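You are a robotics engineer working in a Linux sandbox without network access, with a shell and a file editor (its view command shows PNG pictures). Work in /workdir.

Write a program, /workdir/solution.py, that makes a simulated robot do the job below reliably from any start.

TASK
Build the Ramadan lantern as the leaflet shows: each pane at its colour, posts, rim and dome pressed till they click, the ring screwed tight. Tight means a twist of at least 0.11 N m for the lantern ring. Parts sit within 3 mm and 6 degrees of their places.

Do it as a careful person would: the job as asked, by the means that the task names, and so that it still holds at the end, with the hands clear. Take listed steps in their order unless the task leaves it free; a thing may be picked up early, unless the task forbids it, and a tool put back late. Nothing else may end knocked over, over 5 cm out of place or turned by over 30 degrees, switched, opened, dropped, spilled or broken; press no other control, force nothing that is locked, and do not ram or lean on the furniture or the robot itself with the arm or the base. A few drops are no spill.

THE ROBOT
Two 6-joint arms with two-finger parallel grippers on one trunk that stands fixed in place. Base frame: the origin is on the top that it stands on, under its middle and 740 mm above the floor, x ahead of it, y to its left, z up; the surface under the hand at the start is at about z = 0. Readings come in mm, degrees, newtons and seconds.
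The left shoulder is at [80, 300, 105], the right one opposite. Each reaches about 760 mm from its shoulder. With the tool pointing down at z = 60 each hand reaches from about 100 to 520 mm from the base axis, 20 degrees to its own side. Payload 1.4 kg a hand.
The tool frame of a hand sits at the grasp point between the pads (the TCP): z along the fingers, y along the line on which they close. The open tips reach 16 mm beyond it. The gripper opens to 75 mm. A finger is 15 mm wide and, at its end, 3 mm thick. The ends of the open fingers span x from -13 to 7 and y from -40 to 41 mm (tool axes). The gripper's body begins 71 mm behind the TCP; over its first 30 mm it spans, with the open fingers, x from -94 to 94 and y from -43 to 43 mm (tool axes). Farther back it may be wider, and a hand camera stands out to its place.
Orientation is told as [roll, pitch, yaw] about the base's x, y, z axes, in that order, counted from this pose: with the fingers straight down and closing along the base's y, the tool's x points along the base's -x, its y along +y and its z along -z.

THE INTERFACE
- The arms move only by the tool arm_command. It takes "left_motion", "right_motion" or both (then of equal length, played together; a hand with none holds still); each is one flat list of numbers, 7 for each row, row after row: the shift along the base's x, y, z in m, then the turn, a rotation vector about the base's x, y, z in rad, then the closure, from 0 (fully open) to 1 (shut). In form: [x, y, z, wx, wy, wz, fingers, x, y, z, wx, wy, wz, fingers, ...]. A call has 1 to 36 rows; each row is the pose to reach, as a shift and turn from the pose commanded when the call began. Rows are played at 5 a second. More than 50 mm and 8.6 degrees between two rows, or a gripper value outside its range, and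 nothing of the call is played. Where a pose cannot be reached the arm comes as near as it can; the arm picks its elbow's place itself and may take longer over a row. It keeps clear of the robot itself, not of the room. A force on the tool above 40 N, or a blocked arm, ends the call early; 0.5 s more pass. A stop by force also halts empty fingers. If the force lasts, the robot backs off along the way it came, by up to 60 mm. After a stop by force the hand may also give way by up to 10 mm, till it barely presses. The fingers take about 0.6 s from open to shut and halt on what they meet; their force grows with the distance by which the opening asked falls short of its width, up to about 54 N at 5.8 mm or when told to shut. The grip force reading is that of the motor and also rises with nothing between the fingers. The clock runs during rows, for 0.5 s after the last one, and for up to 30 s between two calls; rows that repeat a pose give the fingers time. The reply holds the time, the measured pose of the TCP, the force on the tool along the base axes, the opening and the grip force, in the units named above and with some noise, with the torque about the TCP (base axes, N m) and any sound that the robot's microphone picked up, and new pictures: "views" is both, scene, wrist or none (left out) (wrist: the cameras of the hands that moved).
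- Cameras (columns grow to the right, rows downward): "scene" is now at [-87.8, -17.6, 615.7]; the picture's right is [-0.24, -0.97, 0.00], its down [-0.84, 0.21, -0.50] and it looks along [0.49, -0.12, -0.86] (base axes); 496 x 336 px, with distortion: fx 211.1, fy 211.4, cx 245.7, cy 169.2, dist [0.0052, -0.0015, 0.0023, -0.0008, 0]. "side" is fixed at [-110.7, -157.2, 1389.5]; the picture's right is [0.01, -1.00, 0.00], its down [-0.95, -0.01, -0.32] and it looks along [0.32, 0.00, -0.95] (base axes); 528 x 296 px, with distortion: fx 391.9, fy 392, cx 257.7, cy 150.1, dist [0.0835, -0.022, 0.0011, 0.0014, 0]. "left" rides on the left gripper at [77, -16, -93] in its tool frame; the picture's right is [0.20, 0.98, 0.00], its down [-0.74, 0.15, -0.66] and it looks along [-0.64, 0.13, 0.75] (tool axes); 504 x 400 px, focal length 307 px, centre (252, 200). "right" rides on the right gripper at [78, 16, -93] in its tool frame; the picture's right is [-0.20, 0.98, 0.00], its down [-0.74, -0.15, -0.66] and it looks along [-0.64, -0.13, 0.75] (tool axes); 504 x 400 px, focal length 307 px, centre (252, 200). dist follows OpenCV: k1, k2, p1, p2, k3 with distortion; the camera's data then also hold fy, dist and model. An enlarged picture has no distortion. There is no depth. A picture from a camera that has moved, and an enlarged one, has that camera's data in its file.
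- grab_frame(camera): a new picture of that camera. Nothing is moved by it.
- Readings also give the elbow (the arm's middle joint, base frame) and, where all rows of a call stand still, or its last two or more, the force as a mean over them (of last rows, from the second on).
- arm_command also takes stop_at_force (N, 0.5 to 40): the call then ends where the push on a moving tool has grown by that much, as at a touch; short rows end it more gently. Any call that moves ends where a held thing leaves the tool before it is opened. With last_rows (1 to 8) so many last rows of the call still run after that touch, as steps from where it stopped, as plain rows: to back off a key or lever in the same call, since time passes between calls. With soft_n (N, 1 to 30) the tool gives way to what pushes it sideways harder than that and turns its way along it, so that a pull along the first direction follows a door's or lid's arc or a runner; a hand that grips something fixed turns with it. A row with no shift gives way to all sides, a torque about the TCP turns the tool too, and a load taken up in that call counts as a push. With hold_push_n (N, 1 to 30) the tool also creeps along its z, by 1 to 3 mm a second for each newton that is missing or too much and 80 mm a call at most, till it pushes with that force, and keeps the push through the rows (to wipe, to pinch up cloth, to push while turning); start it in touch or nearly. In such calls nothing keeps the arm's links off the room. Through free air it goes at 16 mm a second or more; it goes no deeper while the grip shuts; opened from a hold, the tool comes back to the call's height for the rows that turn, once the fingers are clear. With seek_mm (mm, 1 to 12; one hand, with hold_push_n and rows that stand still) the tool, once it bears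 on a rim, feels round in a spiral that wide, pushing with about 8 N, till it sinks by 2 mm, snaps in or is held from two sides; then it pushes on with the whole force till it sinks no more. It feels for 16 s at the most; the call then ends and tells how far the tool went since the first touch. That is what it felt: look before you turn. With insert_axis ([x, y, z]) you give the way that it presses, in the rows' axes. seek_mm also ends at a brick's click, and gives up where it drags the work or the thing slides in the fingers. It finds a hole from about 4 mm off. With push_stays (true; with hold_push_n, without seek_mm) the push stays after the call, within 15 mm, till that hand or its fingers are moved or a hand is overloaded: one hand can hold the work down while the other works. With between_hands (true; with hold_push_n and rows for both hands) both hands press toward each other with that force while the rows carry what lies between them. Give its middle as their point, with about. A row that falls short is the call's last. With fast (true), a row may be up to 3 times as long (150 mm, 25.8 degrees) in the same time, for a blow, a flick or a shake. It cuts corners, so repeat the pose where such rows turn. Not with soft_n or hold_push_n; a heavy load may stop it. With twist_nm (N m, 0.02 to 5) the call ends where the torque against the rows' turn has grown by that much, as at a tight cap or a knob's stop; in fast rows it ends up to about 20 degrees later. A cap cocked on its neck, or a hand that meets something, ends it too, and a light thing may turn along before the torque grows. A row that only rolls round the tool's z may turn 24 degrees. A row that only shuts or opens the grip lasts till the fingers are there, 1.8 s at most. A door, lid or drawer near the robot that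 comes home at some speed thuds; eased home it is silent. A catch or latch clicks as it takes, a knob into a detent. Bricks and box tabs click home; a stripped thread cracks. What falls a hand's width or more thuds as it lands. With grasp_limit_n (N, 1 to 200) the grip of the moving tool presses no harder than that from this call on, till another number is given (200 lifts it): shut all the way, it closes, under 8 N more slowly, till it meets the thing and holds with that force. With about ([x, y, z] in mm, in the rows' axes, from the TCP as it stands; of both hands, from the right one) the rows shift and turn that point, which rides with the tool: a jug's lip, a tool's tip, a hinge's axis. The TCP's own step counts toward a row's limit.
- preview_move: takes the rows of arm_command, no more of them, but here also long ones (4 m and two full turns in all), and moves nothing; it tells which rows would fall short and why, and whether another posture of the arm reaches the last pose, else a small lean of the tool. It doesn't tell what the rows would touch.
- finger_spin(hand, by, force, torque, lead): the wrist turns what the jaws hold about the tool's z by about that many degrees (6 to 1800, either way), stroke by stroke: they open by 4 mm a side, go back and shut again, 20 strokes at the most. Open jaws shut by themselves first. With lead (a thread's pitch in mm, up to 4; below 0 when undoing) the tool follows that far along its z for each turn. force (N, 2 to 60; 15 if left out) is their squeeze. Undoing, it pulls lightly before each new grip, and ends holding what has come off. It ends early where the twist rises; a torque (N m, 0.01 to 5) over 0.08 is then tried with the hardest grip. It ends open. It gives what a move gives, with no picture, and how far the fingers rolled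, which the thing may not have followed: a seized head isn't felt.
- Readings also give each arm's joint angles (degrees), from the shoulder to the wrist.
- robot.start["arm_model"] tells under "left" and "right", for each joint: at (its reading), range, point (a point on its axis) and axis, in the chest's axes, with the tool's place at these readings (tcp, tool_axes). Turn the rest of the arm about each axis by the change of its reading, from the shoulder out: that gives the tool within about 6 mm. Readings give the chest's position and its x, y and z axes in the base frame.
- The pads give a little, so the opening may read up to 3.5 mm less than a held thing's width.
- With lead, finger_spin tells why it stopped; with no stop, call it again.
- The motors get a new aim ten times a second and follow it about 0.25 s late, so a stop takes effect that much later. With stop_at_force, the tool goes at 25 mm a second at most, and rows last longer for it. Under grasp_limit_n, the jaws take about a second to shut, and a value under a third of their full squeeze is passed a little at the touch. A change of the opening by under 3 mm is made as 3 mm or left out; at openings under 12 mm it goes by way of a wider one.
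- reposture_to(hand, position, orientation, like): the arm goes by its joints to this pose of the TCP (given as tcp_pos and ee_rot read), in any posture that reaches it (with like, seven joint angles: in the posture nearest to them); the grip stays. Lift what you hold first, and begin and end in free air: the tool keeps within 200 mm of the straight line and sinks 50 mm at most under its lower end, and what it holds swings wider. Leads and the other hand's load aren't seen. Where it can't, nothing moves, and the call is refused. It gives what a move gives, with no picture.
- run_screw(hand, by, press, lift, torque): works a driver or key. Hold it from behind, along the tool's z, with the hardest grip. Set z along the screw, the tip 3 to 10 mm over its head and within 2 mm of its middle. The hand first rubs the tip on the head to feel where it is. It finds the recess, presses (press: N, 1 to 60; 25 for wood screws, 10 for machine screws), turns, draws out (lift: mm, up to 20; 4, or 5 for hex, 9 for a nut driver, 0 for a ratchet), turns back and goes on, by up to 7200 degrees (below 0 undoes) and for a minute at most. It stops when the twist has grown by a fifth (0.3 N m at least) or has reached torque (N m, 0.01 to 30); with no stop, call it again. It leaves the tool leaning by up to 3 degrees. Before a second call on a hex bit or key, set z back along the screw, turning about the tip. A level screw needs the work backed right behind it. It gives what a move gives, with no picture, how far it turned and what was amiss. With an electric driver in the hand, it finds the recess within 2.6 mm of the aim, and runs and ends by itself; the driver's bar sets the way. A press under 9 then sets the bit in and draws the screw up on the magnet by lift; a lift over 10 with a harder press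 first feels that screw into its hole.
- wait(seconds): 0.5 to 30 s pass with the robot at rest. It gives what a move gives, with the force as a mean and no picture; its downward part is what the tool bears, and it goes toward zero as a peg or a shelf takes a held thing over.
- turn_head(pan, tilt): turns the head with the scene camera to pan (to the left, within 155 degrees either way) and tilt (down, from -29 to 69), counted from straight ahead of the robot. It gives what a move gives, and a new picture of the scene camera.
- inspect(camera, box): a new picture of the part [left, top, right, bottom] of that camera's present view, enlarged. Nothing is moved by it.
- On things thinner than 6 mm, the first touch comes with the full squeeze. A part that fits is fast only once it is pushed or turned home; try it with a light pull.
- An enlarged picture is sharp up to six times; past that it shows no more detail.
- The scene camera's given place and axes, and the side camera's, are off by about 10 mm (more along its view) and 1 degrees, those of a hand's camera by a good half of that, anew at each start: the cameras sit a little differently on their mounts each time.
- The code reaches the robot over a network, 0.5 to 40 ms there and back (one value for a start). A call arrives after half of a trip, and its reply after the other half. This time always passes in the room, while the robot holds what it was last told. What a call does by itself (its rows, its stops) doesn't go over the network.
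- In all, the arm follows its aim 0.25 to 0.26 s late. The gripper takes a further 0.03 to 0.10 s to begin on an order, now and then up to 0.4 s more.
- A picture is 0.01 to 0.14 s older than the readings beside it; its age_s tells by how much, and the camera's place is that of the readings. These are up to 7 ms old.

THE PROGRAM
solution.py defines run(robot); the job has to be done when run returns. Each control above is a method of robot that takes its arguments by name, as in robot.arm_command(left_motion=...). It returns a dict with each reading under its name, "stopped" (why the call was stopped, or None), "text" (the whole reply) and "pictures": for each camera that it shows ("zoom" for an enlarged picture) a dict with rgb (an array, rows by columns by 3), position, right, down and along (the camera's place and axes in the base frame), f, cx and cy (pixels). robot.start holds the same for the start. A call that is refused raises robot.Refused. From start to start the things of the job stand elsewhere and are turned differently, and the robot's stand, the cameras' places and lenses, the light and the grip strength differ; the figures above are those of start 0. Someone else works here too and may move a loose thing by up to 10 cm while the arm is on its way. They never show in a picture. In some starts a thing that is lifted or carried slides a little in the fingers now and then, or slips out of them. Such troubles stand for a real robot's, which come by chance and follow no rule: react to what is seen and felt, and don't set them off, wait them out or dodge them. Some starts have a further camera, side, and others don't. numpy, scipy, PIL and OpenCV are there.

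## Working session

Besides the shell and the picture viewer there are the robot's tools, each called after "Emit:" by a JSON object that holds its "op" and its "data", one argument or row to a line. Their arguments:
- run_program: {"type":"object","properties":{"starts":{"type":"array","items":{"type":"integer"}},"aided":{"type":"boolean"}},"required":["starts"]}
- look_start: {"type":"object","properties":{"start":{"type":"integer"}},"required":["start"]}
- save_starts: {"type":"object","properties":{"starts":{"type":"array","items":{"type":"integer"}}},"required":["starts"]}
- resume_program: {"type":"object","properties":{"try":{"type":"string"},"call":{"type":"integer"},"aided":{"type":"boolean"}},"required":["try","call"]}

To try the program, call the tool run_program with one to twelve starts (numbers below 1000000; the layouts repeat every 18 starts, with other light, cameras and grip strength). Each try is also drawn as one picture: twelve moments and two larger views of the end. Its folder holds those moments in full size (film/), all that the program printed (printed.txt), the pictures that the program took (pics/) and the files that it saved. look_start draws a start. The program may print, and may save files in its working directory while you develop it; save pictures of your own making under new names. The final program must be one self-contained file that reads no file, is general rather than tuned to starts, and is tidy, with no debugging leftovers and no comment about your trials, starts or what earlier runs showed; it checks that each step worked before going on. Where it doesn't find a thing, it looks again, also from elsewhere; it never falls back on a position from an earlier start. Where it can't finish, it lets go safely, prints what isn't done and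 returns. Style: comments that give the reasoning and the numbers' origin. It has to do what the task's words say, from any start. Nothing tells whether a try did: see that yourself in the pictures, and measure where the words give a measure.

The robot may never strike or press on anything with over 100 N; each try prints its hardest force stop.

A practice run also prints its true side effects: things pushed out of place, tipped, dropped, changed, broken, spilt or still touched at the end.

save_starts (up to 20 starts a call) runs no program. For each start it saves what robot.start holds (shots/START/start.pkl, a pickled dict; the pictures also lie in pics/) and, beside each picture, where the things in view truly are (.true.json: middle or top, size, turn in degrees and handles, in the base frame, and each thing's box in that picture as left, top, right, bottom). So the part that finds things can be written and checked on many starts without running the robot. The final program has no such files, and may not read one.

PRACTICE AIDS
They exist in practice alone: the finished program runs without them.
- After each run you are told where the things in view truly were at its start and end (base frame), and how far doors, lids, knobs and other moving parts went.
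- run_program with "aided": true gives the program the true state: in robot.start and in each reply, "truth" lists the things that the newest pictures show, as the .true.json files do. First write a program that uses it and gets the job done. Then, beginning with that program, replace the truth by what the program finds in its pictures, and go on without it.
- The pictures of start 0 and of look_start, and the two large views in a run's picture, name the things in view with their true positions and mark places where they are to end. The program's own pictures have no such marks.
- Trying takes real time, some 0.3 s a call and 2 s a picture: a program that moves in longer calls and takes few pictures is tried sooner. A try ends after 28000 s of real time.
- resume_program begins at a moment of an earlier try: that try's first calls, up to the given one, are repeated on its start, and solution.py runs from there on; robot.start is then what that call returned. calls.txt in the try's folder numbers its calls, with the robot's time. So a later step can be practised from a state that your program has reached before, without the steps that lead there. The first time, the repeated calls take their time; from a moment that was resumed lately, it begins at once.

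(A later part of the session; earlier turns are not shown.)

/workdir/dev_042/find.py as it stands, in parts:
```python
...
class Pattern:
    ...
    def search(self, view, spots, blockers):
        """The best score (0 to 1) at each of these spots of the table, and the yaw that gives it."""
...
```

Emit:
{"op": "run_program", "data": {
  "starts": [73,76,77,79,88,82,85,86,83,87,89,80],
  "aided": true
}}

```text
start 73: the program ran to its end; ended at 1615 s after 1040 calls; force stops 0; side effects: none; picture: runs/042_start73/film.png
truly, at the start (base frame, mm): lantern base middle [302.0, -129.0, 19.0], turned 74.0 degrees; lantern candle middle [433.0, 89.0, 29.0], turned 12.0 degrees; red pane middle [449.0, 343.0, 56.0], turned 2.0 degrees; green pane middle [452.0, 263.0, 56.0], turned 2.0 degrees; blue pane middle [455.0, 183.0, 56.0], turned 2.0 degrees; red pane middle [450.0, 303.0, 56.0], turned 2.0 degrees; green pane middle [453.0, 223.0, 56.0], turned 2.0 degrees; blue pane middle [457.0, 143.0, 56.0], turned 2.0 degrees; lantern crown middle [249.0, -297.0, 6.0], turned 169.0 degrees; lantern post middle [453.0, 40.0, 54.0], turned -90.0 degrees; lantern post middle [453.0, 0.0, 54.0], turned -90.0 degrees; lantern post middle [453.0, -40.0, 54.0], turned -90.0 degrees; lantern post middle [453.0, -80.0, 54.0], turned -90.0 degrees; lantern post middle [453.0, -120.0, 54.0], turned -90.0 degrees; lantern post middle [453.0, -160.0, 54.0], turned -90.0 degrees; lantern rim middle [288.0, 89.0, 8.0], turned -101.0 degrees
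truly, at the end (base frame, mm): lantern base middle [215.0, 27.0, 19.0], turned 59.0 degrees; lantern candle middle [215.0, 27.0, 45.0], turned 18.0 degrees; red pane middle [256.0, 2.0, 67.0], turned -121.0 degrees; green pane middle [260.0, 51.0, 67.0], turned -61.0 degrees; blue pane middle [216.0, 78.0, 67.0], turned -1.0 degrees; red pane middle [174.0, 52.0, 67.0], turned -121.0 degrees; green pane middle [173.0, 4.0, 67.0], turned -61.0 degrees; blue pane middle [214.0, -21.0, 67.0], turned -1.0 degrees; lantern crown middle [215.0, 27.0, 208.0], turned -118.0 degrees; lantern post middle [188.0, 76.0, 79.0], turned -121.0 degrees; lantern post middle [159.0, 28.0, 79.0], turned -47.0 degrees; lantern post middle [244.0, 75.0, 79.0], turned -47.0 degrees; lantern post middle [186.0, -21.0, 79.0], turned -47.0 degrees; lantern post middle [271.0, 26.0, 79.0], turned -17.0 degrees; lantern post middle [242.0, -22.0, 79.0], turned -62.0 degrees; lantern rim middle [215.0, 27.0, 128.0], turned -121.0 degrees
ring: the ring is not seen in its place
ring: the ring is nowhere to be seen
ring: the ring is nowhere to be seen
ring: the ring is nowhere to be seen
ring: the ring is nowhere to be seen
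GAVE UP no success with the ring in 5 tries
real 5004 sim 1615 calls 1040 arm 4003 pics 661

start 76: the program ran to its end; ended at 1611 s after 1006 calls; force stops 0; side effects: none; picture: runs/042_start76/film.png
truly, at the start (base frame, mm): lantern base middle [313.0, -123.0, 19.0], turned 115.0 degrees; lantern candle middle [408.0, 395.0, 29.0], turned -99.0 degrees; red pane middle [474.0, 304.0, 56.0], turned 2.0 degrees; green pane middle [477.0, 224.0, 56.0], turned 2.0 degrees; blue pane middle [480.0, 145.0, 56.0], turned 2.0 degrees; red pane middle [476.0, 264.0, 56.0], turned 2.0 degrees; green pane middle [478.0, 185.0, 56.0], turned 2.0 degrees; blue pane middle [481.0, 105.0, 56.0], turned 2.0 degrees; lantern crown middle [336.0, -607.0, 6.0], turned -35.0 degrees; lantern post middle [453.0, 40.0, 54.0], turned -90.0 degrees; lantern post middle [453.0, 0.0, 54.0], turned -90.0 degrees; lantern post middle [453.0, -40.0, 54.0], turned -90.0 degrees; lantern post middle [453.0, -80.0, 54.0], turned -90.0 degrees; lantern post middle [453.0, -120.0, 54.0], turned -90.0 degrees; lantern post middle [453.0, -160.0, 54.0], turned -90.0 degrees; lantern rim middle [219.0, 78.0, 8.0], turned 111.0 degrees
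truly, at the end (base frame, mm): lantern base middle [222.0, 24.0, 19.0], turned 117.0 degrees; lantern candle middle [221.0, 25.0, 45.0], turned -162.0 degrees; red pane middle [179.0, 2.0, 67.0], turned -62.0 degrees; green pane middle [219.0, -24.0, 67.0], turned -3.0 degrees; blue pane middle [181.0, 50.0, 67.0], turned -122.0 degrees; red pane middle [265.0, 46.0, 67.0], turned -63.0 degrees; green pane middle [224.0, 73.0, 67.0], turned -3.0 degrees; blue pane middle [262.0, -2.0, 67.0], turned -123.0 degrees; lantern crown middle [221.0, 24.0, 208.0], turned 63.0 degrees; lantern post middle [196.0, 74.0, 79.0], turned -125.0 degrees; lantern post middle [166.0, 27.0, 79.0], turned -152.0 degrees; lantern post middle [252.0, 72.0, 79.0], turned -65.0 degrees; lantern post middle [191.0, -23.0, 79.0], turned -62.0 degrees; lantern post middle [277.0, 22.0, 79.0], turned -48.0 degrees; lantern post middle [247.0, -25.0, 79.0], turned -108.0 degrees; lantern rim middle [222.0, 24.0, 128.0], turned 117.0 degrees
base: the left hand cannot be calibrated
base: the base's colour marks cannot be read
BUILT
real 5158 sim 1611 calls 1006 arm 4206 pics 622

start 77: the program ran to its end; ended at 1537 s after 1001 calls; force stops 0; side effects: none; picture: runs/042_start77/film.png
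truly, at the start (base frame, mm): lantern base middle [271.0, -156.0, 19.0], turned -176.0 degrees; lantern candle middle [120.0, -113.0, 29.0], turned 83.0 degrees; red pane middle [454.0, 340.0, 56.0], turned 1.0 degrees; green pane middle [455.0, 260.0, 56.0], turned 1.0 degrees; blue pane middle [457.0, 180.0, 56.0], turned 1.0 degrees; red pane middle [454.0, 300.0, 56.0], turned 1.0 degrees; green pane middle [456.0, 220.0, 56.0], turned 1.0 degrees; blue pane middle [457.0, 140.0, 56.0], turned 1.0 degrees; lantern crown middle [268.0, -445.0, 6.0], turned -149.0 degrees; lantern post middle [453.0, 40.0, 54.0], turned -90.0 degrees; lantern post middle [453.0, 0.0, 54.0], turned -90.0 degrees; lantern post middle [453.0, -40.0, 54.0], turned -90.0 degrees; lantern post middle [453.0, -80.0, 54.0], turned -90.0 degrees; lantern post middle [453.0, -120.0, 54.0], turned -90.0 degrees; lantern post middle [453.0, -160.0, 54.0], turned -90.0 degrees; lantern rim middle [329.0, 20.0, 8.0], turned -88.0 degrees
truly, at the end (base frame, mm): lantern base middle [228.0, 43.0, 19.0], turned -175.0 degrees; lantern candle middle [228.0, 43.0, 45.0], turned 73.0 degrees; red pane middle [224.0, 89.0, 67.0], turned 5.0 degrees; green pane middle [185.0, 64.0, 67.0], turned -115.0 degrees; blue pane middle [189.0, 15.0, 67.0], turned -55.0 degrees; red pane middle [233.0, -5.0, 67.0], turned 5.0 degrees; green pane middle [270.0, 24.0, 67.0], turned -115.0 degrees; blue pane middle [266.0, 69.0, 67.0], turned -55.0 degrees; lantern crown middle [229.0, 43.0, 208.0], turned -48.0 degrees; lantern post middle [196.0, 89.0, 79.0], turned -113.0 degrees; lantern post middle [173.0, 38.0, 79.0], turned -26.0 degrees; lantern post middle [252.0, 94.0, 79.0], turned -56.0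 degrees; lantern post middle [205.0, -8.0, 79.0], turned -52.0 degrees; lantern post middle [284.0, 48.0, 79.0], turned -24.0 degrees; lantern post middle [260.0, -3.0, 79.0], turned -55.0 degrees; lantern rim middle [228.0, 43.0, 128.0], turned -115.0 degrees
base: the base is not where it was
BUILT
real 5099 sim 1537 calls 1001 arm 4228 pics 594

start 79: the program ran to its end; ended at 1650 s after 1061 calls; force stops 0; side effects: none; picture: runs/042_start79/film.png
truly, at the start (base frame, mm): lantern base middle [240.0, -121.0, 19.0], turned -20.0 degrees; lantern candle middle [514.0, 118.0, 29.0], turned -102.0 degrees; red pane middle [448.0, 348.0, 56.0], turned 0.0 degrees; green pane middle [448.0, 268.0, 56.0], turned 0.0 degrees; blue pane middle [448.0, 188.0, 56.0], turned 0.0 degrees; red pane middle [448.0, 308.0, 56.0], turned 0.0 degrees; green pane middle [448.0, 228.0, 56.0], turned 0.0 degrees; blue pane middle [448.0, 148.0, 56.0], turned 0.0 degrees; lantern crown middle [359.0, -493.0, 6.0], turned 47.0 degrees; lantern post middle [453.0, 40.0, 54.0], turned -90.0 degrees; lantern post middle [453.0, 0.0, 54.0], turned -90.0 degrees; lantern post middle [453.0, -40.0, 54.0], turned -90.0 degrees; lantern post middle [453.0, -80.0, 54.0], turned -90.0 degrees; lantern post middle [453.0, -120.0, 54.0], turned -90.0 degrees; lantern post middle [453.0, -160.0, 54.0], turned -90.0 degrees; lantern rim middle [326.0, 75.0, 8.0], turned -81.0 degrees
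truly, at the end (base frame, mm): lantern base middle [189.0, -14.0, 19.0], turned -10.0 degrees; lantern candle middle [190.0, -13.0, 45.0], turned -35.0 degrees; red pane middle [181.0, -59.0, 67.0], turned -10.0 degrees; green pane middle [226.0, -45.0, 67.0], turned -130.0 degrees; blue pane middle [144.0, -30.0, 67.0], turned -70.0 degrees; red pane middle [197.0, 31.0, 67.0], turned -10.0 degrees; green pane middle [155.0, 16.0, 67.0], turned -130.0 degrees; blue pane middle [232.0, 2.0, 67.0], turned -70.0 degrees; lantern crown middle [189.0, -14.0, 208.0], turned 131.0 degrees; lantern post middle [171.0, 39.0, 79.0], turned -129.0 degrees; lantern post middle [134.0, -4.0, 79.0], turned -162.0 degrees; lantern post middle [226.0, 29.0, 79.0], turned -84.0 degrees; lantern post middle [153.0, -56.0, 79.0], turned -67.0 degrees; lantern post middle [245.0, -24.0, 79.0], turned -50.0 degrees; lantern post middle [208.0, -67.0, 79.0], turned -107.0 degrees; lantern rim middle [189.0, -14.0, 128.0], turned -130.0 degrees
base: the base's colour marks cannot be read
green pane: the green pane is not seen in its place
BUILT
real 5756 sim 1650 calls 1061 arm 4799 pics 628

start 88: the program ran to its end; ended at 1552 s after 987 calls; force stops 0; side effects: none; picture: runs/042_start88/film.png
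truly, at the start (base frame, mm): lantern base middle [330.0, -135.0, 19.0], turned -90.0 degrees; lantern candle middle [284.0, 222.0, 29.0], turned 12.0 degrees; red pane middle [459.0, 322.0, 56.0], turned -2.0 degrees; green pane middle [456.0, 242.0, 56.0], turned -2.0 degrees; blue pane middle [453.0, 162.0, 56.0], turned -2.0 degrees; red pane middle [458.0, 282.0, 56.0], turned -2.0 degrees; green pane middle [455.0, 202.0, 56.0], turned -2.0 degrees; blue pane middle [451.0, 122.0, 56.0], turned -2.0 degrees; lantern crown middle [286.0, -419.0, 6.0], turned -9.0 degrees; lantern post middle [451.0, 41.0, 54.0], turned -91.0 degrees; lantern post middle [450.0, 1.0, 54.0], turned -91.0 degrees; lantern post middle [449.0, -39.0, 54.0], turned -91.0 degrees; lantern post middle [449.0, -79.0, 54.0], turned -91.0 degrees; lantern post middle [448.0, -119.0, 54.0], turned -91.0 degrees; lantern post middle [448.0, -159.0, 54.0], turned -91.0 degrees; lantern rim middle [257.0, 70.0, 8.0], turned 175.0 degrees
truly, at the end (base frame, mm): lantern base middle [226.0, 30.0, 19.0], turned -116.0 degrees; lantern candle middle [225.0, 30.0, 45.0], turned -32.0 degrees; red pane middle [271.0, 7.0, 67.0], turned -116.0 degrees; green pane middle [183.0, 2.0, 67.0], turned -56.0 degrees; blue pane middle [228.0, -18.0, 67.0], turned 4.0 degrees; red pane middle [182.0, 51.0, 67.0], turned -116.0 degrees; green pane middle [266.0, 57.0, 67.0], turned -56.0 degrees; blue pane middle [222.0, 78.0, 67.0], turned 3.0 degrees; lantern crown middle [225.0, 30.0, 208.0], turned 85.0 degrees; lantern post middle [194.0, 77.0, 79.0], turned -118.0 degrees; lantern post middle [170.0, 26.0, 79.0], turned -56.0 degrees; lantern post middle [201.0, -20.0, 79.0], turned -55.0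 degrees; lantern rim middle [226.0, 30.0, 128.0], turned -176.0 degrees; lantern dome middle [226.0, 30.0, 175.0], turned -117.0 degrees; lantern ring middle [226.0, 30.0, 241.0], turned -178.0 degrees; lantern leaflet middle [484.0, -405.0, 147.0], turned -90.0 degrees
dome: the dome is not seen in its place
BUILT
real 5143 sim 1552 calls 987 arm 4280 pics 589

start 82: the program ran to its end; ended at 1562 s after 962 calls; force stops 0; side effects: none; picture: runs/042_start82/film.png
truly, at the start (base frame, mm): lantern base middle [247.0, -101.0, 19.0], turned 174.0 degrees; lantern candle middle [515.0, 198.0, 29.0], turned 5.0 degrees; red pane middle [434.0, 369.0, 56.0], turned 5.0 degrees; green pane middle [442.0, 290.0, 56.0], turned 5.0 degrees; blue pane middle [450.0, 210.0, 56.0], turned 5.0 degrees; red pane middle [438.0, 330.0, 56.0], turned 5.0 degrees; green pane middle [446.0, 250.0, 56.0], turned 5.0 degrees; blue pane middle [453.0, 170.0, 56.0], turned 5.0 degrees; lantern crown middle [324.0, -412.0, 6.0], turned -75.0 degrees; lantern post middle [451.0, 91.0, 54.0], turned -91.0 degrees; lantern post middle [450.0, 51.0, 54.0], turned -91.0 degrees; lantern post middle [449.0, 11.0, 54.0], turned -91.0 degrees; lantern post middle [448.0, -29.0, 54.0], turned -91.0 degrees; lantern post middle [447.0, -69.0, 54.0], turned -91.0 degrees; lantern post middle [446.0, -109.0, 54.0], turned -91.0 degrees; lantern rim middle [279.0, 132.0, 8.0], turned 151.0 degrees
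truly, at the end (base frame, mm): lantern base middle [198.0, -6.0, 19.0], turned 173.0 degrees; lantern candle middle [199.0, -6.0, 45.0], turned 80.0 degrees; red pane middle [192.0, -54.0, 67.0], turned -8.0 degrees; green pane middle [237.0, -35.0, 67.0], turned -128.0 degrees; blue pane middle [243.0, 13.0, 67.0], turned -67.0 degrees; red pane middle [205.0, 42.0, 67.0], turned -7.0 degrees; green pane middle [162.0, 22.0, 67.0], turned -127.0 degrees; blue pane middle [154.0, -24.0, 67.0], turned -67.0 degrees; lantern crown middle [198.0, -7.0, 208.0], turned 7.0 degrees; lantern post middle [177.0, 46.0, 79.0], turned -130.0 degrees; lantern post middle [232.0, 38.0, 79.0], turned -100.0 degrees; lantern post middle [143.0, 1.0, 79.0], turned -142.0 degrees; lantern post middle [254.0, -13.0, 79.0], turned -52.0 degrees; lantern post middle [164.0, -51.0, 79.0], turned -65.0 degrees; lantern post middle [220.0, -58.0, 79.0], turned -114.0 degrees; lantern rim middle [198.0, -6.0, 128.0], turned 112.0 degrees
BUILT
real 5246 sim 1562 calls 962 arm 4413 pics 572

start 85: the program ran to its end; ended at 1807 s after 1158 calls; force stops 0; side effects: none; picture: runs/042_start85/film.png
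truly, at the start (base frame, mm): lantern base middle [186.0, -69.0, 19.0], turned 11.0 degrees; lantern candle middle [310.0, -28.0, 29.0], turned 124.0 degrees; red pane middle [392.0, 357.0, 56.0], turned -9.0 degrees; green pane middle [379.0, 278.0, 56.0], turned -9.0 degrees; blue pane middle [367.0, 199.0, 56.0], turned -9.0 degrees; red pane middle [385.0, 318.0, 56.0], turned -9.0 degrees; green pane middle [373.0, 239.0, 56.0], turned -9.0 degrees; blue pane middle [360.0, 160.0, 56.0], turned -9.0 degrees; lantern crown middle [310.0, -143.0, 6.0], turned -81.0 degrees; lantern post middle [450.0, 91.0, 54.0], turned -94.0 degrees; lantern post middle [447.0, 51.0, 54.0], turned -94.0 degrees; lantern post middle [444.0, 11.0, 54.0], turned -94.0 degrees; lantern post middle [442.0, -29.0, 54.0], turned -94.0 degrees; lantern post middle [439.0, -69.0, 54.0], turned -94.0 degrees; lantern post middle [437.0, -109.0, 54.0], turned -94.0 degrees; lantern rim middle [221.0, 149.0, 8.0], turned -86.0 degrees
truly, at the end (base frame, mm): lantern base middle [189.0, -18.0, 19.0], turned -2.0 degrees; lantern candle middle [189.0, -18.0, 45.0], turned 139.0 degrees; red pane middle [191.0, 33.0, 67.0], turned -2.0 degrees; green pane middle [150.0, 6.0, 67.0], turned -122.0 degrees; blue pane middle [146.0, -41.0, 67.0], turned -63.0 degrees; red pane middle [186.0, -69.0, 67.0], turned -2.0 degrees; green pane middle [230.0, -44.0, 67.0], turned -123.0 degrees; blue pane middle [232.0, 4.0, 67.0], turned -63.0 degrees; lantern crown middle [189.0, -19.0, 208.0], turned -53.0 degrees; lantern post middle [163.0, 32.0, 79.0], turned -167.0 degrees; lantern post middle [219.0, 29.0, 79.0], turned -138.0 degrees; lantern post middle [133.0, -16.0, 79.0], turned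 178.0 degrees; lantern post middle [245.0, -20.0, 79.0], turned -1.0 degrees; lantern post middle [159.0, -65.0, 79.0], turned -75.0 degrees; lantern post middle [215.0, -68.0, 79.0], turned -121.0 degrees; lantern rim middle [189.0, -18.0, 128.0], turned -122.0 degrees
base: the base's colour marks cannot be read
post: the right arm fell short: stopped in row 6 (right hand): the held thing left the tool; the commanded pose is now the measured one
BUILT
real 6053 sim 1807 calls 1158 arm 5086 pics 660

start 86: the program ran to its end; ended at 1750 s after 1086 calls; force stops 0; side effects: none; picture: runs/042_start86/film.png
truly, at the start (base frame, mm): lantern base middle [289.0, -129.0, 19.0], turned -33.0 degrees; lantern candle middle [265.0, 252.0, 29.0], turned -8.0 degrees; red pane middle [460.0, 327.0, 56.0], turned 6.0 degrees; green pane middle [468.0, 247.0, 56.0], turned 6.0 degrees; blue pane middle [476.0, 167.0, 56.0], turned 6.0 degrees; red pane middle [464.0, 287.0, 56.0], turned 6.0 degrees; green pane middle [472.0, 207.0, 56.0], turned 6.0 degrees; blue pane middle [480.0, 128.0, 56.0], turned 6.0 degrees; lantern crown middle [329.0, -506.0, 6.0], turned -92.0 degrees; lantern post middle [453.0, 40.0, 54.0], turned -90.0 degrees; lantern post middle [453.0, 0.0, 54.0], turned -90.0 degrees; lantern post middle [453.0, -40.0, 54.0], turned -90.0 degrees; lantern post middle [453.0, -80.0, 54.0], turned -90.0 degrees; lantern post middle [453.0, -120.0, 54.0], turned -90.0 degrees; lantern post middle [453.0, -160.0, 54.0], turned -90.0 degrees; lantern rim middle [272.0, 106.0, 8.0], turned -155.0 degrees
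truly, at the end (base frame, mm): lantern base middle [212.0, 34.0, 19.0], turned -62.0 degrees; lantern candle middle [212.0, 34.0, 45.0], turned -62.0 degrees; red pane middle [172.0, 12.0, 67.0], turned -62.0 degrees; green pane middle [210.0, -15.0, 67.0], turned -2.0 degrees; blue pane middle [174.0, 58.0, 67.0], turned -122.0 degrees; red pane middle [255.0, 56.0, 67.0], turned -62.0 degrees; green pane middle [214.0, 79.0, 67.0], turned -2.0 degrees; blue pane middle [251.0, 9.0, 67.0], turned -122.0 degrees; lantern crown middle [212.0, 34.0, 208.0], turned 4.0 degrees; lantern post middle [186.0, 83.0, 79.0], turned -122.0 degrees; lantern post middle [156.0, 35.0, 79.0], turned -48.0 degrees; lantern post middle [242.0, 81.0, 79.0], turned -62.0 degrees; lantern post middle [183.0, -14.0, 79.0], turned -64.0 degrees; lantern post middle [268.0, 32.0, 79.0], turned -31.0 degrees; lantern post middle [239.0, -16.0, 79.0], turned -89.0 degrees; lantern rim middle [212.0, 34.0, 128.0], turned 178.0 degrees
base: the left hand cannot be calibrated
rim: the rim is not where it was
BUILT
real 5922 sim 1750 calls 1086 arm 4859 pics 680

start 83: the program ran to its end; ended at 1633 s after 995 calls; force stops 0; side effects: none; picture: runs/042_start83/film.png
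truly, at the start (base frame, mm): lantern base middle [290.0, -122.0, 19.0], turned -9.0 degrees; lantern candle middle [357.0, 276.0, 29.0], turned -131.0 degrees; red pane middle [449.0, 298.0, 56.0], turned 2.0 degrees; green pane middle [451.0, 218.0, 56.0], turned 2.0 degrees; blue pane middle [453.0, 138.0, 56.0], turned 2.0 degrees; red pane middle [450.0, 258.0, 56.0], turned 2.0 degrees; green pane middle [452.0, 178.0, 56.0], turned 2.0 degrees; blue pane middle [455.0, 98.0, 56.0], turned 2.0 degrees; lantern crown middle [332.0, -314.0, 6.0], turned 132.0 degrees; lantern post middle [453.0, 40.0, 54.0], turned -90.0 degrees; lantern post middle [453.0, 0.0, 54.0], turned -90.0 degrees; lantern post middle [453.0, -40.0, 54.0], turned -90.0 degrees; lantern post middle [453.0, -80.0, 54.0], turned -90.0 degrees; lantern post middle [453.0, -120.0, 54.0], turned -90.0 degrees; lantern post middle [453.0, -160.0, 54.0], turned -90.0 degrees; lantern rim middle [266.0, 87.0, 8.0], turned -120.0 degrees
truly, at the end (base frame, mm): lantern base middle [229.0, 133.0, 19.0], turned 0.0 degrees; lantern candle middle [228.0, 133.0, 45.0], turned 107.0 degrees; red pane middle [229.0, 181.0, 67.0], turned 0.0 degrees; green pane middle [189.0, 155.0, 67.0], turned -120.0 degrees; blue pane middle [190.0, 109.0, 67.0], turned 120.0 degrees; red pane middle [229.0, 84.0, 67.0], turned 0.0 degrees; green pane middle [271.0, 108.0, 67.0], turned -120.0 degrees; blue pane middle [269.0, 156.0, 67.0], turned -60.0 degrees; lantern crown middle [230.0, 133.0, 208.0], turned -129.0 degrees; lantern post middle [201.0, 181.0, 79.0], turned -61.0 degrees; lantern post middle [173.0, 132.0, 79.0], turned -30.0 degrees; lantern post middle [257.0, 181.0, 79.0], turned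 -94.0 degrees; lantern post middle [201.0, 84.0, 79.0], turned -50.0 degrees; lantern post middle [285.0, 133.0, 79.0], turned -44.0 degrees; lantern post middle [257.0, 84.0, 79.0], turned -73.0 degrees; lantern rim middle [229.0, 133.0, 128.0], turned -119.0 degrees
base: the base is not where it was dragged
blue pane: the right arm cannot follow a straight line there
BUILT
real 5198 sim 1633 calls 995 arm 4365 pics 559

start 87: the program ran to its end; ended at 1704 s after 1053 calls; force stops 0; side effects: none; picture: runs/042_start87/film.png
truly, at the start (base frame, mm): lantern base middle [313.0, -78.0, 19.0], turned -109.0 degrees; lantern candle middle [509.0, 359.0, 29.0], turned 2.0 degrees; red pane middle [437.0, 400.0, 56.0], turned -22.0 degrees; green pane middle [407.0, 325.0, 56.0], turned -22.0 degrees; blue pane middle [377.0, 251.0, 56.0], turned -22.0 degrees; red pane middle [422.0, 363.0, 56.0], turned -22.0 degrees; green pane middle [392.0, 288.0, 56.0], turned -22.0 degrees; blue pane middle [362.0, 214.0, 56.0], turned -22.0 degrees; lantern crown middle [195.0, -419.0, 6.0], turned -41.0 degrees; lantern post middle [453.0, 90.0, 54.0], turned -90.0 degrees; lantern post middle [453.0, 50.0, 54.0], turned -90.0 degrees; lantern post middle [453.0, 10.0, 54.0], turned -90.0 degrees; lantern post middle [453.0, -30.0, 54.0], turned -90.0 degrees; lantern post middle [453.0, -70.0, 54.0], turned -90.0 degrees; lantern post middle [453.0, -110.0, 54.0], turned -90.0 degrees; lantern rim middle [335.0, 100.0, 8.0], turned -90.0 degrees
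truly, at the end (base frame, mm): lantern base middle [191.0, 13.0, 19.0], turned -129.0 degrees; lantern candle middle [191.0, 14.0, 45.0], turned -154.0 degrees; red pane middle [153.0, 44.0, 67.0], turned -129.0 degrees; green pane middle [145.0, -4.0, 67.0], turned -69.0 degrees; blue pane middle [183.0, -37.0, 67.0], turned -9.0 degrees; red pane middle [228.0, -17.0, 67.0], turned -129.0 degrees; green pane middle [236.0, 31.0, 67.0], turned -69.0 degrees; blue pane middle [199.0, 61.0, 67.0], turned -9.0 degrees; lantern crown middle [191.0, 14.0, 208.0], turned 70.0 degrees; lantern post middle [171.0, 66.0, 79.0], turned -142.0 degrees; lantern post middle [135.0, 22.0, 79.0], turned -160.0 degrees; lantern post middle [226.0, 57.0, 79.0], turned -83.0 degrees; lantern post middle [155.0, -30.0, 79.0], turned -80.0 degrees; lantern post middle [246.0, 5.0, 79.0], turned -67.0 degrees; lantern post middle [211.0, -39.0, 79.0], turned -94.0 degrees; lantern rim middle [191.0, 13.0, 128.0], turned -130.0 degrees
base: the base has not come to its site
base: the base is not where it was dragged
ring: the right arm fell short: stopped in row 7 (right hand): the held thing left the tool; the commanded pose is now the measured one
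ring: the right arm fell short: stopped in row 13 (right hand): the held thing left the tool; the commanded pose is now the measured one
BUILT
real 5581 sim 1704 calls 1053 arm 4637 pics 612

start 89: the program ran to its end; ended at 1742 s after 1032 calls; force stops 0; side effects: none; picture: runs/042_start89/film.png
truly, at the start (base frame, mm): lantern base middle [315.0, -125.0, 19.0], turned -100.0 degrees; lantern candle middle [518.0, 267.0, 29.0], turned 108.0 degrees; red pane middle [446.0, 340.0, 56.0], turned 1.0 degrees; green pane middle [448.0, 260.0, 56.0], turned 1.0 degrees; blue pane middle [450.0, 180.0, 56.0], turned 1.0 degrees; red pane middle [447.0, 300.0, 56.0], turned 1.0 degrees; green pane middle [449.0, 220.0, 56.0], turned 1.0 degrees; blue pane middle [451.0, 140.0, 56.0], turned 1.0 degrees; lantern crown middle [352.0, -279.0, 6.0], turned -8.0 degrees; lantern post middle [453.0, 40.0, 54.0], turned -90.0 degrees; lantern post middle [453.0, 0.0, 54.0], turned -90.0 degrees; lantern post middle [453.0, -40.0, 54.0], turned -90.0 degrees; lantern post middle [453.0, -80.0, 54.0], turned -90.0 degrees; lantern post middle [453.0, -120.0, 54.0], turned -90.0 degrees; lantern post middle [453.0, -160.0, 54.0], turned -90.0 degrees; lantern rim middle [189.0, 49.0, 8.0], turned 7.0 degrees
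truly, at the end (base frame, mm): lantern base middle [236.0, 18.0, 19.0], turned -118.0 degrees; lantern candle middle [236.0, 18.0, 45.0], turned -139.0 degrees; red pane middle [193.0, 40.0, 67.0], turned -118.0 degrees; green pane middle [195.0, -8.0, 67.0], turned -57.0 degrees; blue pane middle [234.0, 66.0, 67.0], turned 3.0 degrees; red pane middle [279.0, -5.0, 67.0], turned -118.0 degrees; green pane middle [277.0, 44.0, 67.0], turned -57.0 degrees; blue pane middle [238.0, -31.0, 67.0], turned 2.0 degrees; lantern crown middle [236.0, 17.0, 209.0], turned 53.0 degrees; lantern post middle [206.0, 65.0, 79.0], turned -102.0 degrees; lantern post middle [262.0, 67.0, 79.0], turned -88.0 degrees; lantern post middle [180.0, 15.0, 79.0], turned -45.0 degrees; lantern post middle [292.0, 20.0, 79.0], turned -14.0 degrees; lantern post middle [210.0, -32.0, 79.0], turned -45.0 degrees; lantern post middle [266.0, -30.0, 79.0], turned -88.0 degrees; lantern rim middle [236.0, 18.0, 128.0], turned 3.0 degrees
base: the left hand cannot be calibrated
BUILT
real 5640 sim 1742 calls 1032 arm 4719 pics 565

start 80: the program ran to its end; ended at 1527 s after 954 calls; force stops 0; side effects: none; picture: runs/042_start80/film.png
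truly, at the start (base frame, mm): lantern base middle [333.0, -105.0, 19.0], turned -90.0 degrees; lantern candle middle [404.0, 435.0, 29.0], turned 116.0 degrees; red pane middle [453.0, 343.0, 56.0], turned 0.0 degrees; green pane middle [453.0, 263.0, 56.0], turned 0.0 degrees; blue pane middle [453.0, 183.0, 56.0], turned 0.0 degrees; red pane middle [453.0, 303.0, 56.0], turned 0.0 degrees; green pane middle [453.0, 223.0, 56.0], turned 0.0 degrees; blue pane middle [453.0, 143.0, 56.0], turned 0.0 degrees; lantern crown middle [308.0, -540.0, 6.0], turned -146.0 degrees; lantern post middle [453.0, 90.0, 54.0], turned -90.0 degrees; lantern post middle [453.0, 50.0, 54.0], turned -90.0 degrees; lantern post middle [453.0, 10.0, 54.0], turned -90.0 degrees; lantern post middle [453.0, -30.0, 54.0], turned -90.0 degrees; lantern post middle [453.0, -70.0, 54.0], turned -90.0 degrees; lantern post middle [453.0, -110.0, 54.0], turned -90.0 degrees; lantern rim middle [299.0, 162.0, 8.0], turned -133.0 degrees
truly, at the end (base frame, mm): lantern base middle [206.0, 17.0, 19.0], turned -63.0 degrees; lantern candle middle [206.0, 17.0, 45.0], turned 54.0 degrees; red pane middle [162.0, -5.0, 67.0], turned -63.0 degrees; green pane middle [203.0, -32.0, 67.0], turned -3.0 degrees; blue pane middle [167.0, 42.0, 67.0], turned -123.0 degrees; red pane middle [249.0, 39.0, 67.0], turned -63.0 degrees; green pane middle [208.0, 62.0, 67.0], turned -3.0 degrees; blue pane middle [246.0, -10.0, 67.0], turned -123.0 degrees; lantern crown middle [205.0, 16.0, 208.0], turned -42.0 degrees; lantern post middle [180.0, 67.0, 79.0], turned -123.0 degrees; lantern post middle [150.0, 20.0, 79.0], turned -142.0 degrees; lantern post middle [236.0, 64.0, 79.0], turned -92.0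 degrees; lantern post middle [175.0, -30.0, 79.0], turned -74.0 degrees; lantern post middle [261.0, 14.0, 79.0], turned -25.0 degrees; lantern post middle [231.0, -33.0, 79.0], turned -128.0 degrees; lantern rim middle [206.0, 17.0, 128.0], turned 177.0 degrees
BUILT
real 5152 sim 1527 calls 954 arm 4296 pics 590
```

```bash
cd /workdir; ls runs/042_start73 | grep -v -E '^(v[0-9]|m[0-9]|s[0-9])' ; for r in runs/042_*; do echo == $r; grep -E 'TROUBLE|leant|CRASH' $r/log.txt | cut -c1-210; grep -E ' (creep|final) ' $r/log.txt | tail -3 | tr '\n' ';' | cut -c1-200; echo; done
```

```text
calls.txt
film
film.png
joints.txt
log.txt
pics
printed.txt
prof.txt
solution.py
truth.txt
== runs/042_start73
c895 TROUBLE ring the ring is not seen in its place confirm:1867 < leave:1872 < set_ring:2281 < set_part:2465 < guarded:2584 
c936 TROUBLE ring the ring is nowhere to be seen locate:1404 < recover:1917 
c972 TROUBLE ring the ring is nowhere to be seen locate:1404 < recover:1917 
c1007 TROUBLE ring the ring is nowhere to be seen locate:1404 < recover:1917 
c1039 TROUBLE ring the ring is nowhere to be seen locate:1404 < recover:1917 

== runs/042_start76
c17 TROUBLE base the left hand cannot be calibrated calibrate_arm:1214 < calibrate:1225 < survey_room:2438 < guarded:2584 
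c144 TROUBLE base the base's colour marks cannot be read read_marks:1452 < survey_table:2454 < guarded:2584 
c999 creep 84.84 86.26 0.19 4.50 ;c1000 creep 83.34 84.82 0.17 4.50 ;c1001 final 80.04 0.26 4.50 ;

== runs/042_start77
c129 TROUBLE base the base is not where it was take:1550 < slide:2022 < set_base:2124 < guarded:2584 
c994 creep 194.79 195.60 0.16 36.50 ;c995 creep 193.29 194.13 0.20 36.50 ;c996 final 188.87 0.23 36.50 ;

== runs/042_start79
c103 TROUBLE base the base's colour marks cannot be read read_marks:1452 < survey_table:2454 < guarded:2584 
c417 TROUBLE green pane the green pane is not seen in its place confirm:1867 < leave:1872 < set_pane:2173 < set_part:2465 < guarded:2584 
c1054 creep 29.81 30.00 0.15 4.80 ;c1055 creep 28.31 28.36 0.16 4.80 ;c1056 final 23.64 0.18 4.80 ;

== runs/042_start80
c947 creep 163.75 164.37 0.20 36.40 ;c948 creep 162.25 163.18 0.22 36.40 ;c949 final 157.95 0.24 36.40 ;

== runs/042_start82
c956 creep 229.46 230.05 0.22 36.50 ;c957 creep 227.96 228.82 0.16 36.50 ;c958 final 224.12 0.22 36.50 ;

== runs/042_start83
c144 TROUBLE base the base is not where it was dragged slide:2040 < set_base:2124 < guarded:2584 
c340 TROUBLE blue pane the right arm cannot follow a straight line there line:1015 < grab:1603 < fetch:2142 < set_pane:2164 < set_part:2465 < guarded:2584 
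c989 creep 222.17 223.47 0.16 36.50 ;c990 creep 220.67 222.26 0.21 36.50 ;c991 final 217.68 0.27 36.50 ;

== runs/042_start85
c104 TROUBLE base the base's colour marks cannot be read read_marks:1452 < survey_table:2454 < guarded:2584 
c560 TROUBLE post the right arm fell short: stopped in row 6 (right hand): the held thing left the tool; the commanded pose is now the measured one follow:974 < line:1016 < pecks:1803 < <genexpr>:2183 < set_pos
c1152 creep 387.23 388.36 0.15 36.60 ;c1153 creep 385.73 386.75 0.19 36.60 ;c1154 final 381.68 0.21 36.60 ;

== runs/042_start86
c17 TROUBLE base the left hand cannot be calibrated calibrate_arm:1214 < calibrate:1225 < survey_room:2438 < guarded:2584 
c130 TROUBLE rim the rim is not where it was take:1550 < grab:1602 < shift:1999 < guarded:2584 
c1079 creep 149.11 150.05 0.19 36.50 ;c1080 creep 147.61 148.04 0.20 36.50 ;c1081 final 143.55 0.16 36.50 ;

== runs/042_start87
c131 TROUBLE base the base has not come to its site set_base:2126 < guarded:2584 
c156 TROUBLE base the base is not where it was dragged slide:2040 < set_base:2124 < guarded:2584 
c818 TROUBLE ring the right arm fell short: stopped in row 7 (right hand): the held thing left the tool; the commanded pose is now the measured one follow:974 < travel:997 < put_down:1976 < shift:2001 < fetch:2
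c845 TROUBLE ring the right arm fell short: stopped in row 13 (right hand): the held thing left the tool; the commanded pose is now the measured one follow:974 < travel:997 < put_down:1976 < shift:2001 < fetch:
c1047 creep 124.96 126.53 0.17 36.70 ;c1048 creep 123.46 124.76 0.19 36.70 ;c1049 final 119.93 0.18 36.70 ;

== runs/042_start88
c742 TROUBLE dome the dome is not seen in its place confirm:1867 < leave:1872 < set_dome:2230 < set_part:2465 < guarded:2584 
c980 creep 94.05 95.38 0.19 36.50 ;c981 creep 92.55 94.14 0.16 36.50 ;c982 final 89.06 0.24 36.50 ;

== runs/042_start89
c17 TROUBLE base the left hand cannot be calibrated calibrate_arm:1214 < calibrate:1225 < survey_room:2438 < guarded:2584 
c1025 creep 206.04 207.27 0.19 36.50 ;c1026 creep 204.54 205.88 0.18 36.50 ;c1027 final 200.91 0.22 36.50 ;
```

View /workdir/runs/042_start73/film.png

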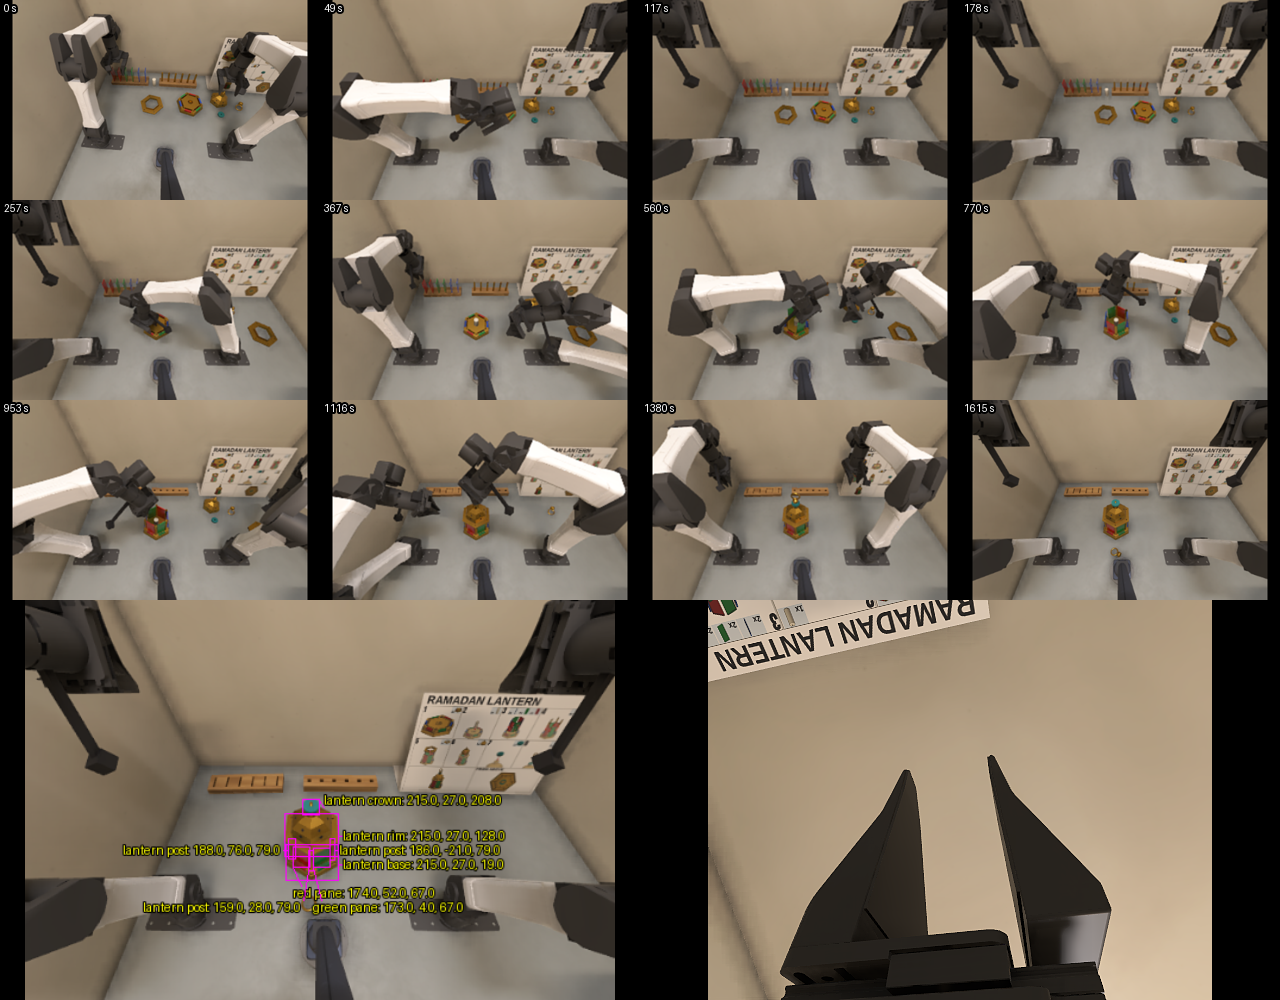

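```bash
cd /workdir && awk '/===== set_part ring 0/,/TROUBLE ring the ring is nowhere/' runs/042_start73/log.txt | grep -v -E '^c[0-9]+ +(#|far|lantern|watch|route|see scene|candidate)' | cut -c1-190 | tail -50; grep -o "('lantern ring'[^)]*)" runs/042_start73/truth.txt | tail -1; for r in runs/042_*; do echo $r $(grep -E 'on stud|pulled|turned' $r/log.txt | cut -d' ' -f2- | sed 's/\[[^]]*\] *$//' | tr '\n' ';' | cut -c1-330); done
```

```text
c851 hover 3.45 [0.47 -0.36 -0.02 -0.06 -0.33 0.01] 
c856 held 0 [0.11 -0.07 0.17] [0.09 -0.29 0.05] 0.58 180 rel [0.8 -3.3 225.3 0.7 -1.9 -95.1] 
c856 held -3 [0.14 -0.05 0.49] [-0.04 1.83 0.01] 0.55 171 rel [1.2 -3.3 225.4 1.5 -1.9 -95.] 
c856 held 3 [-0.23 -0.01 -0.73] [0.08 -1.69 0.05] 0.57 166 rel [-0.3 -3.1 225.5 -0.9 -1.9 -95.1] 
c856 held -6 [0.6 -0.1 2.] [-0 2 0.1] 0.55 175 rel [3.1 -3.5 225.3 4.3 -1.8 -95.1] 
c856 held 6 [-0.8 -0.02 -1.92] [0 -2.6 0.] 0.55 148 rel [-1.7 -2.9 225.9 -3 -2 -95.] 
c856 on stud [3.2 1.1 10.4 0.7 -1.9 -0.1] [0.5 -0.7 5.1] 
c861 held 0 [0.04 -0.11 0.18] [-0.02 -0.28 0.02] 0.69 212 rel [1.4 -6.5 234.5 1.7 -4.6 -95.3] 
c861 held -3 [-0.16 -0.07 0.42] [-0.1 2 -0.1] 0.71 224 rel [1.7 -6.5 234.7 2.4 -4.7 -95.3] 
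c861 held 3 [0.17 -0.09 -0.13] [0.1 -2.7 0.] 0.64 196 rel [1.2 -6.6 234.3 1.2 -4.6 -95.4] 
c861 held -6 [-0.26 -0.05 0.66] [-0 4.3 0.] 0.69 218 rel [2 -6.5 234.8 3.1 -4.6 -95.4] 
c861 held 6 [0.17 -0.04 -0.38] [0.1 -4.4 -0.] 0.62 190 rel [0.7 -6.5 234.3 -0 -4.6 -95.6] 
c861 pulled 8.48 [6.3 2.3 19.8 2.4 -4.7 -0.2] [0.2 0 -2.9] 
c867 held 0 [0.04 0.01 -0.2] [0.09 0.69 -0.03] 0.64 188 rel [-1.4 -3 228.4 -0.5 -0.3 -95.2] 
c867 held -3 [-0.02 0.03 0.15] [0.1 2.8 -0.1] 0.65 199 rel [-1 -3 228.5 0.3 -0.4 -95.2] 
c867 held 3 [0.06 0.01 -0.48] [0.15 -1.73 -0.02] 0.64 181 rel [-1.8 -2.9 228.3 -1.1 -0.3 -95.3] 
c867 held -6 [0.18 0.13 1.42] [0.1 3.6 0.1] 0.62 192 rel [0.5 -3 228.5 2.6 -0.2 -95.3] 
c867 held 6 [-0.01 -0 -0.84] [0.2 -4 -0.] 0.64 182 rel [-2.2 -2.9 228.4 -1.7 -0.3 -95.3] 
c869 hover 3.51 [-2.2 0.1 -1.3 -0.1 0.3 0.7] 
c872 held 0 [0.15 -0.04 0.43] [-0.07 0.74 0.02] 0.60 176 rel [0.8 -0.5 223.4 -0.7 0.6 -94.] 
c872 held -3 [0.63 0 1.32] [0.02 1.96 0.] 0.56 182 rel [1.8 -0.5 223.1 1.1 0.6 -94.1] 
c872 held 3 [-0.29 0.01 -0.32] [-0.01 -0.83 -0.02] 0.61 172 rel [-0.1 -0.3 223.7 -2.2 0.6 -94.1] 
c872 held -6 [0.8 0 2.4] [0.1 2.1 -0.] 0.51 167 rel [3.1 -0.6 223.1 4 0.6 -94.2] 
c872 held 6 [-0.56 -0 -1.44] [0.01 -1.97 0.] 0.60 166 rel [-1.4 -0.2 223.8 -4 0.6 -94.1] 
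c874 hover 3.65 [-0.47 1.36 -0.99 -0.04 -0.3 0.07] 
c877 held 0 [-0.24 0.03 -0.28] [-0.02 0.56 0.01] 0.61 182 rel [0.3 -1.8 224.4 -0.5 -0.3 -95.1] 
c877 held -3 [0.27 0.06 0.61] [-0.01 1.81 -0.03] 0.55 173 rel [1.2 -1.9 224.1 1.3 -0.4 -95.1] 
c877 held 3 [-0.49 0.04 -0.72] [0.02 -1.57 -0.06] 0.62 175 rel [-0.1 -1.8 224.6 -1.4 -0.4 -95.1] 
c877 held -6 [0.4 0 2.] [0.05 1.86 -0.02] 0.57 188 rel [3 -2.1 224.3 4.2 -0.4 -95.2] 
c877 held 6 [-0.64 0.02 -1.65] [0 -2.8 -0.] 0.61 173 rel [-1.3 -1.7 224.6 -3.2 -0.4 -95.1] 
c879 hover 3.06 [-0.16 0.02 0.28 0.03 -0.88 0.3] 
c884 held 0 [0.39 -0.09 -0.11] [-0.08 -0.06 0.14] 0.60 183 rel [0.8 -1.6 224.2 0.6 -1.1 -94.5] 
c884 held -3 [0.71 -0.08 0.77] [-0.08 1.38 0.08] 0.57 188 rel [1.8 -1.7 224 2.2 -1.2 -94.5] 
c884 held 3 [0.02 -0.1 -1.12] [-0.02 -1.35 0.09] 0.61 182 rel [-0.3 -1.6 224.4 -1.1 -1.2 -94.5] 
c884 held -6 [0.93 -0.05 1.56] [0.06 1.99 0.02] 0.62 203 rel [3 -1.8 224 4.5 -1.3 -94.7] 
c884 held 6 [-0.3 -0.2 -2.2] [0.1 -2.1 0.1] 0.63 169 rel [-1.7 -1.5 224.4 -3.3 -1.2 -94.6] 
c884 on stud [1.5 3.1 9.1 4.5 -1.3 0.4] [-2.2 -1.2 6.4] 
c889 held 0 [-0.55 0.01 0.13] [-0.03 0.89 -0.01] 0.54 176 rel [2.4 -0.9 222.3 3.4 -0.4 -94.1] 
c889 held -3 [-0.33 0.05 1.23] [-0.02 1.76 -0.] 0.52 179 rel [3.7 -1 222.3 5.5 -0.4 -94.2] 
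c889 held 3 [-0.82 -0.03 -1.17] [0.03 0 -0.02] 0.55 175 rel [0.9 -0.8 222.2 1.3 -0.4 -94.2] 
c889 held -6 [0.3 0 2.8] [-0.02 1.81 0.04] 0.45 163 rel [5.8 -1.2 222.2 8.5 -0.3 -94.2] 
c889 held 6 [-1.25 0.02 -1.94] [0.03 -1.52 -0.04] 0.59 182 rel [0 -0.7 222.4 -0.2 -0.5 -94.2] 
c889 pulled -0.51 [0.7 0.1 7.5 -0.2 -0.5 0.8] [0 -1.1 -2.5] 
c895 held 0 [-0.13 0.06 -0.1] [-0.6 -1.7 7.4] 0.18 93 rel [0.2 0.7 220.5 -0.5 -1.5 -87.] 
c895 LEFT ring [-0.7 0.2 -0.9 -0.4 -1.6 7.2] 0.18 93 
c895 TROUBLE ring the ring is not seen in its place confirm:1867 < leave:1872 < set_ring:2281 < set_part:2465 < guarded:2584 
c895 ===== set_part ring 1 1297.90 
c900 held 0 [-1.73 0.2 0.52] [0.3 -2 6.9] 0.18 83 rel [-0 -0.4 221.8 0.1 -1.9 -87.2] 
c900 LEFT ring [0.4 -0 0.4 0.3 -1.9 7.] 0.18 83 
c936 TROUBLE ring the ring is nowhere to be seen locate:1404 < recover:1917 
runs/042_start73 on stud [0.1 2.8 7.4 4.8 -0.2 0.7] ;pulled 3.95 [3.8 0.9 13.6 0.7 -1.1 1.] ;on stud [3.2 1.1 10.4 0.7 -1.9 -0.1] ;pulled 8.48 [6.3 2.3 19.8 2.4 -4.7 -0.2] ;on stud [1.5 3.1 9.1 4.5 -1.3 0.4] ;pulled -0.51 [0.7 0.1 7.5 -0.2 -0.5 0.8] ;
runs/042_start76 on stud [0.3 -0.1 6.5 -0.1 0 -0.] ;turned ;pulled -1.29 [-0.3 0.2 6.5 -0.7 0.3 -79.3] ;
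runs/042_start77 on stud [0.3 -2 7 -1.8 -0.4 0.3] ;pulled 0.73 [0.3 -1.5 7.2 -1.2 -0.4 0.3] ;
runs/042_start79 on stud [2.6 2.2 10.1 2.4 -0.8 0.7] ;pulled 5.79 [5.4 2.5 16.9 1 -1.5 1.] ;on stud [2.9 1.2 10.3 3 -0 0.3] ;pulled 4.40 [3.2 2.6 15.3 3.9 -0.3 0.7] ;on stud [0.1 1.4 7.3 1.9 0.7 0.3] ;turned ;pulled -0.78 [0.5 0.4 6.3 -0.1 0.9 -79.] ;
runs/042_start80 on stud [0.3 0.2 6.7 0.6 0.3 -0.3] ;turned ;pulled 0.30 [-0.3 0 6.8 -0.5 -0.1 -81.1] ;
runs/042_start82 on stud [-0.3 0.5 6.4 0.8 -0.3 0.6] ;turned ;pulled -1.23 [-0.3 0.2 7 -0 0.9 -79.9] ;
runs/042_start83 on stud [0.4 -0 6.7 0.7 0 0.] ;turned ;pulled -0.47 [-0.1 -0.3 5.5 -0.2 1 -80.4] ;
runs/042_start85 on stud [-3.5 2 9.9 1.7 0.5 0.4] ;pulled 11.40 [-1.7 2.3 21.9 2.8 1.4 0.6] ;on stud [-0.2 0.6 7.1 0.2 0.4 -1.1] ;turned ;pulled 0.11 [-0.2 0.8 6.7 0.2 0.5 -29.9] ;
runs/042_start86 on stud [0.7 -2.1 10.8 -1.8 -1.5 0.1] ;pulled 4.46 [2.6 -0 16.1 0.2 -2.3 -0.2] ;on stud [2.6 -0.4 10.8 3.2 -1.4 0.1] ;pulled 2.54 [3.6 1 13.7 2.7 -3.4 0.7] ;on stud [3.1 -3.4 11.2 -3.5 -2.2 0.1] ;pulled 3.19 [4.2 -0.2 14.6 -1.1 -3.6 0.6] ;on stud [0.8 0.3 10.8 1.8 -0.9 0.4] ;turned ;pulled -0.46 [-0.6 -0.6 6 -0.9 0.2 -81.2] ;
runs/042_start87 on stud [1.2 -1 12.8 -1.5 -1.8 0.8] ;turned ;pulled -0.39 [-0.4 0.6 7.2 -0.6 2.3 -80.2] ;
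runs/042_start88 on stud [0.4 1.3 6.4 1.9 -0.2 0.1] ;turned ;pulled 0.02 [0.5 0 6.5 0.4 0.1 -78.9] ;
runs/042_start89 on stud [-1.2 -3.3 10.3 -0.1 -0.8 -0.1] ;pulled 8.90 [-3.6 -6.1 21.6 1 -2.2 0.] ;on stud [0.2 -0.5 7.1 -0 0.1 -1.6] ;turned ;pulled -1.03 [2.2 0.3 6.9 3.9 -2.1 -80.] ;
```

```bash
cd /workdir && grep -E '^c(889|895|900) +#' runs/042_start73/log.txt | tr '\n' ' '; cat tmp/m.py; tail -3 runs/042_start73/truth.txt | cut -c1-100; python - <<'E'
import re
for l in open('/workdir/runs/042_start73/truth.txt'):
    c=int(l.split()[0])
    m=re.search(r"\('lantern ring'[^)]*\)",l)
    if c>880 and m: print(c,m.group(0))
E
grep -n -i -E 'thud|heard|TEXT' runs/042_start73/log.txt | tail -8 | cut -c1-200
```

```text
c889    #414@887 c889    #415@888 c889    #416@889 c895    #417@893 c895    #418@894 c895    #419@895 c900    #421@899 c900    #422@900 import sys, cv2, numpy as np
# usage: m.py out cols scale files...
out=sys.argv[1]; cols=int(sys.argv[2]); sc=float(sys.argv[3]); fs=sys.argv[4:]
ims=[cv2.imread(f) for f in fs]
ims=[cv2.resize(i,None,fx=sc,fy=sc,interpolation=cv2.INTER_CUBIC if sc>1 else cv2.INTER_AREA) for i in ims]
H=max(i.shape[0] for i in ims); W=max(i.shape[1] for i in ims)
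rows=(len(ims)+cols-1)//cols
M=np.zeros((rows*H,cols*W,3),np.uint8)
for k,(i,f) in enumerate(zip(ims,fs)):
    cv2.putText(i,f.split('/')[-1][:-4],(3,14),0,0.45,(0,255,255),1)
    M[k//cols*H:k//cols*H+i.shape[0],k%cols*W:k%cols*W+i.shape[1]]=i
cv2.imwrite(out,M)
1038 [('lantern base', [215.0, 27.0, 19.0], 59.0, [154.0, 133.0, 38.0]), ('lantern candle', [215.0, 
1039 [('lantern base', [215.0, 27.0, 19.0], 59.0, [154.0, 133.0, 38.0]), ('lantern candle', [215.0, 
1040 [('lantern base', [215.0, 27.0, 19.0], 59.0, [154.0, 133.0, 38.0]), ('lantern candle', [215.0, 
628:c504   TEXT ['heard: snap'] 
669:c538   TEXT ['heard: snap'] 
711:c573   TEXT ['heard: snap'] 
752:c607   TEXT ['heard: snap'] 
789:c641   TEXT ['heard: snap'] 
857:c700   TEXT ['heard: snap'] 
922:c743   TEXT ['heard: snap'] 
1235:c996   TEXT ['heard: thud'] 
```

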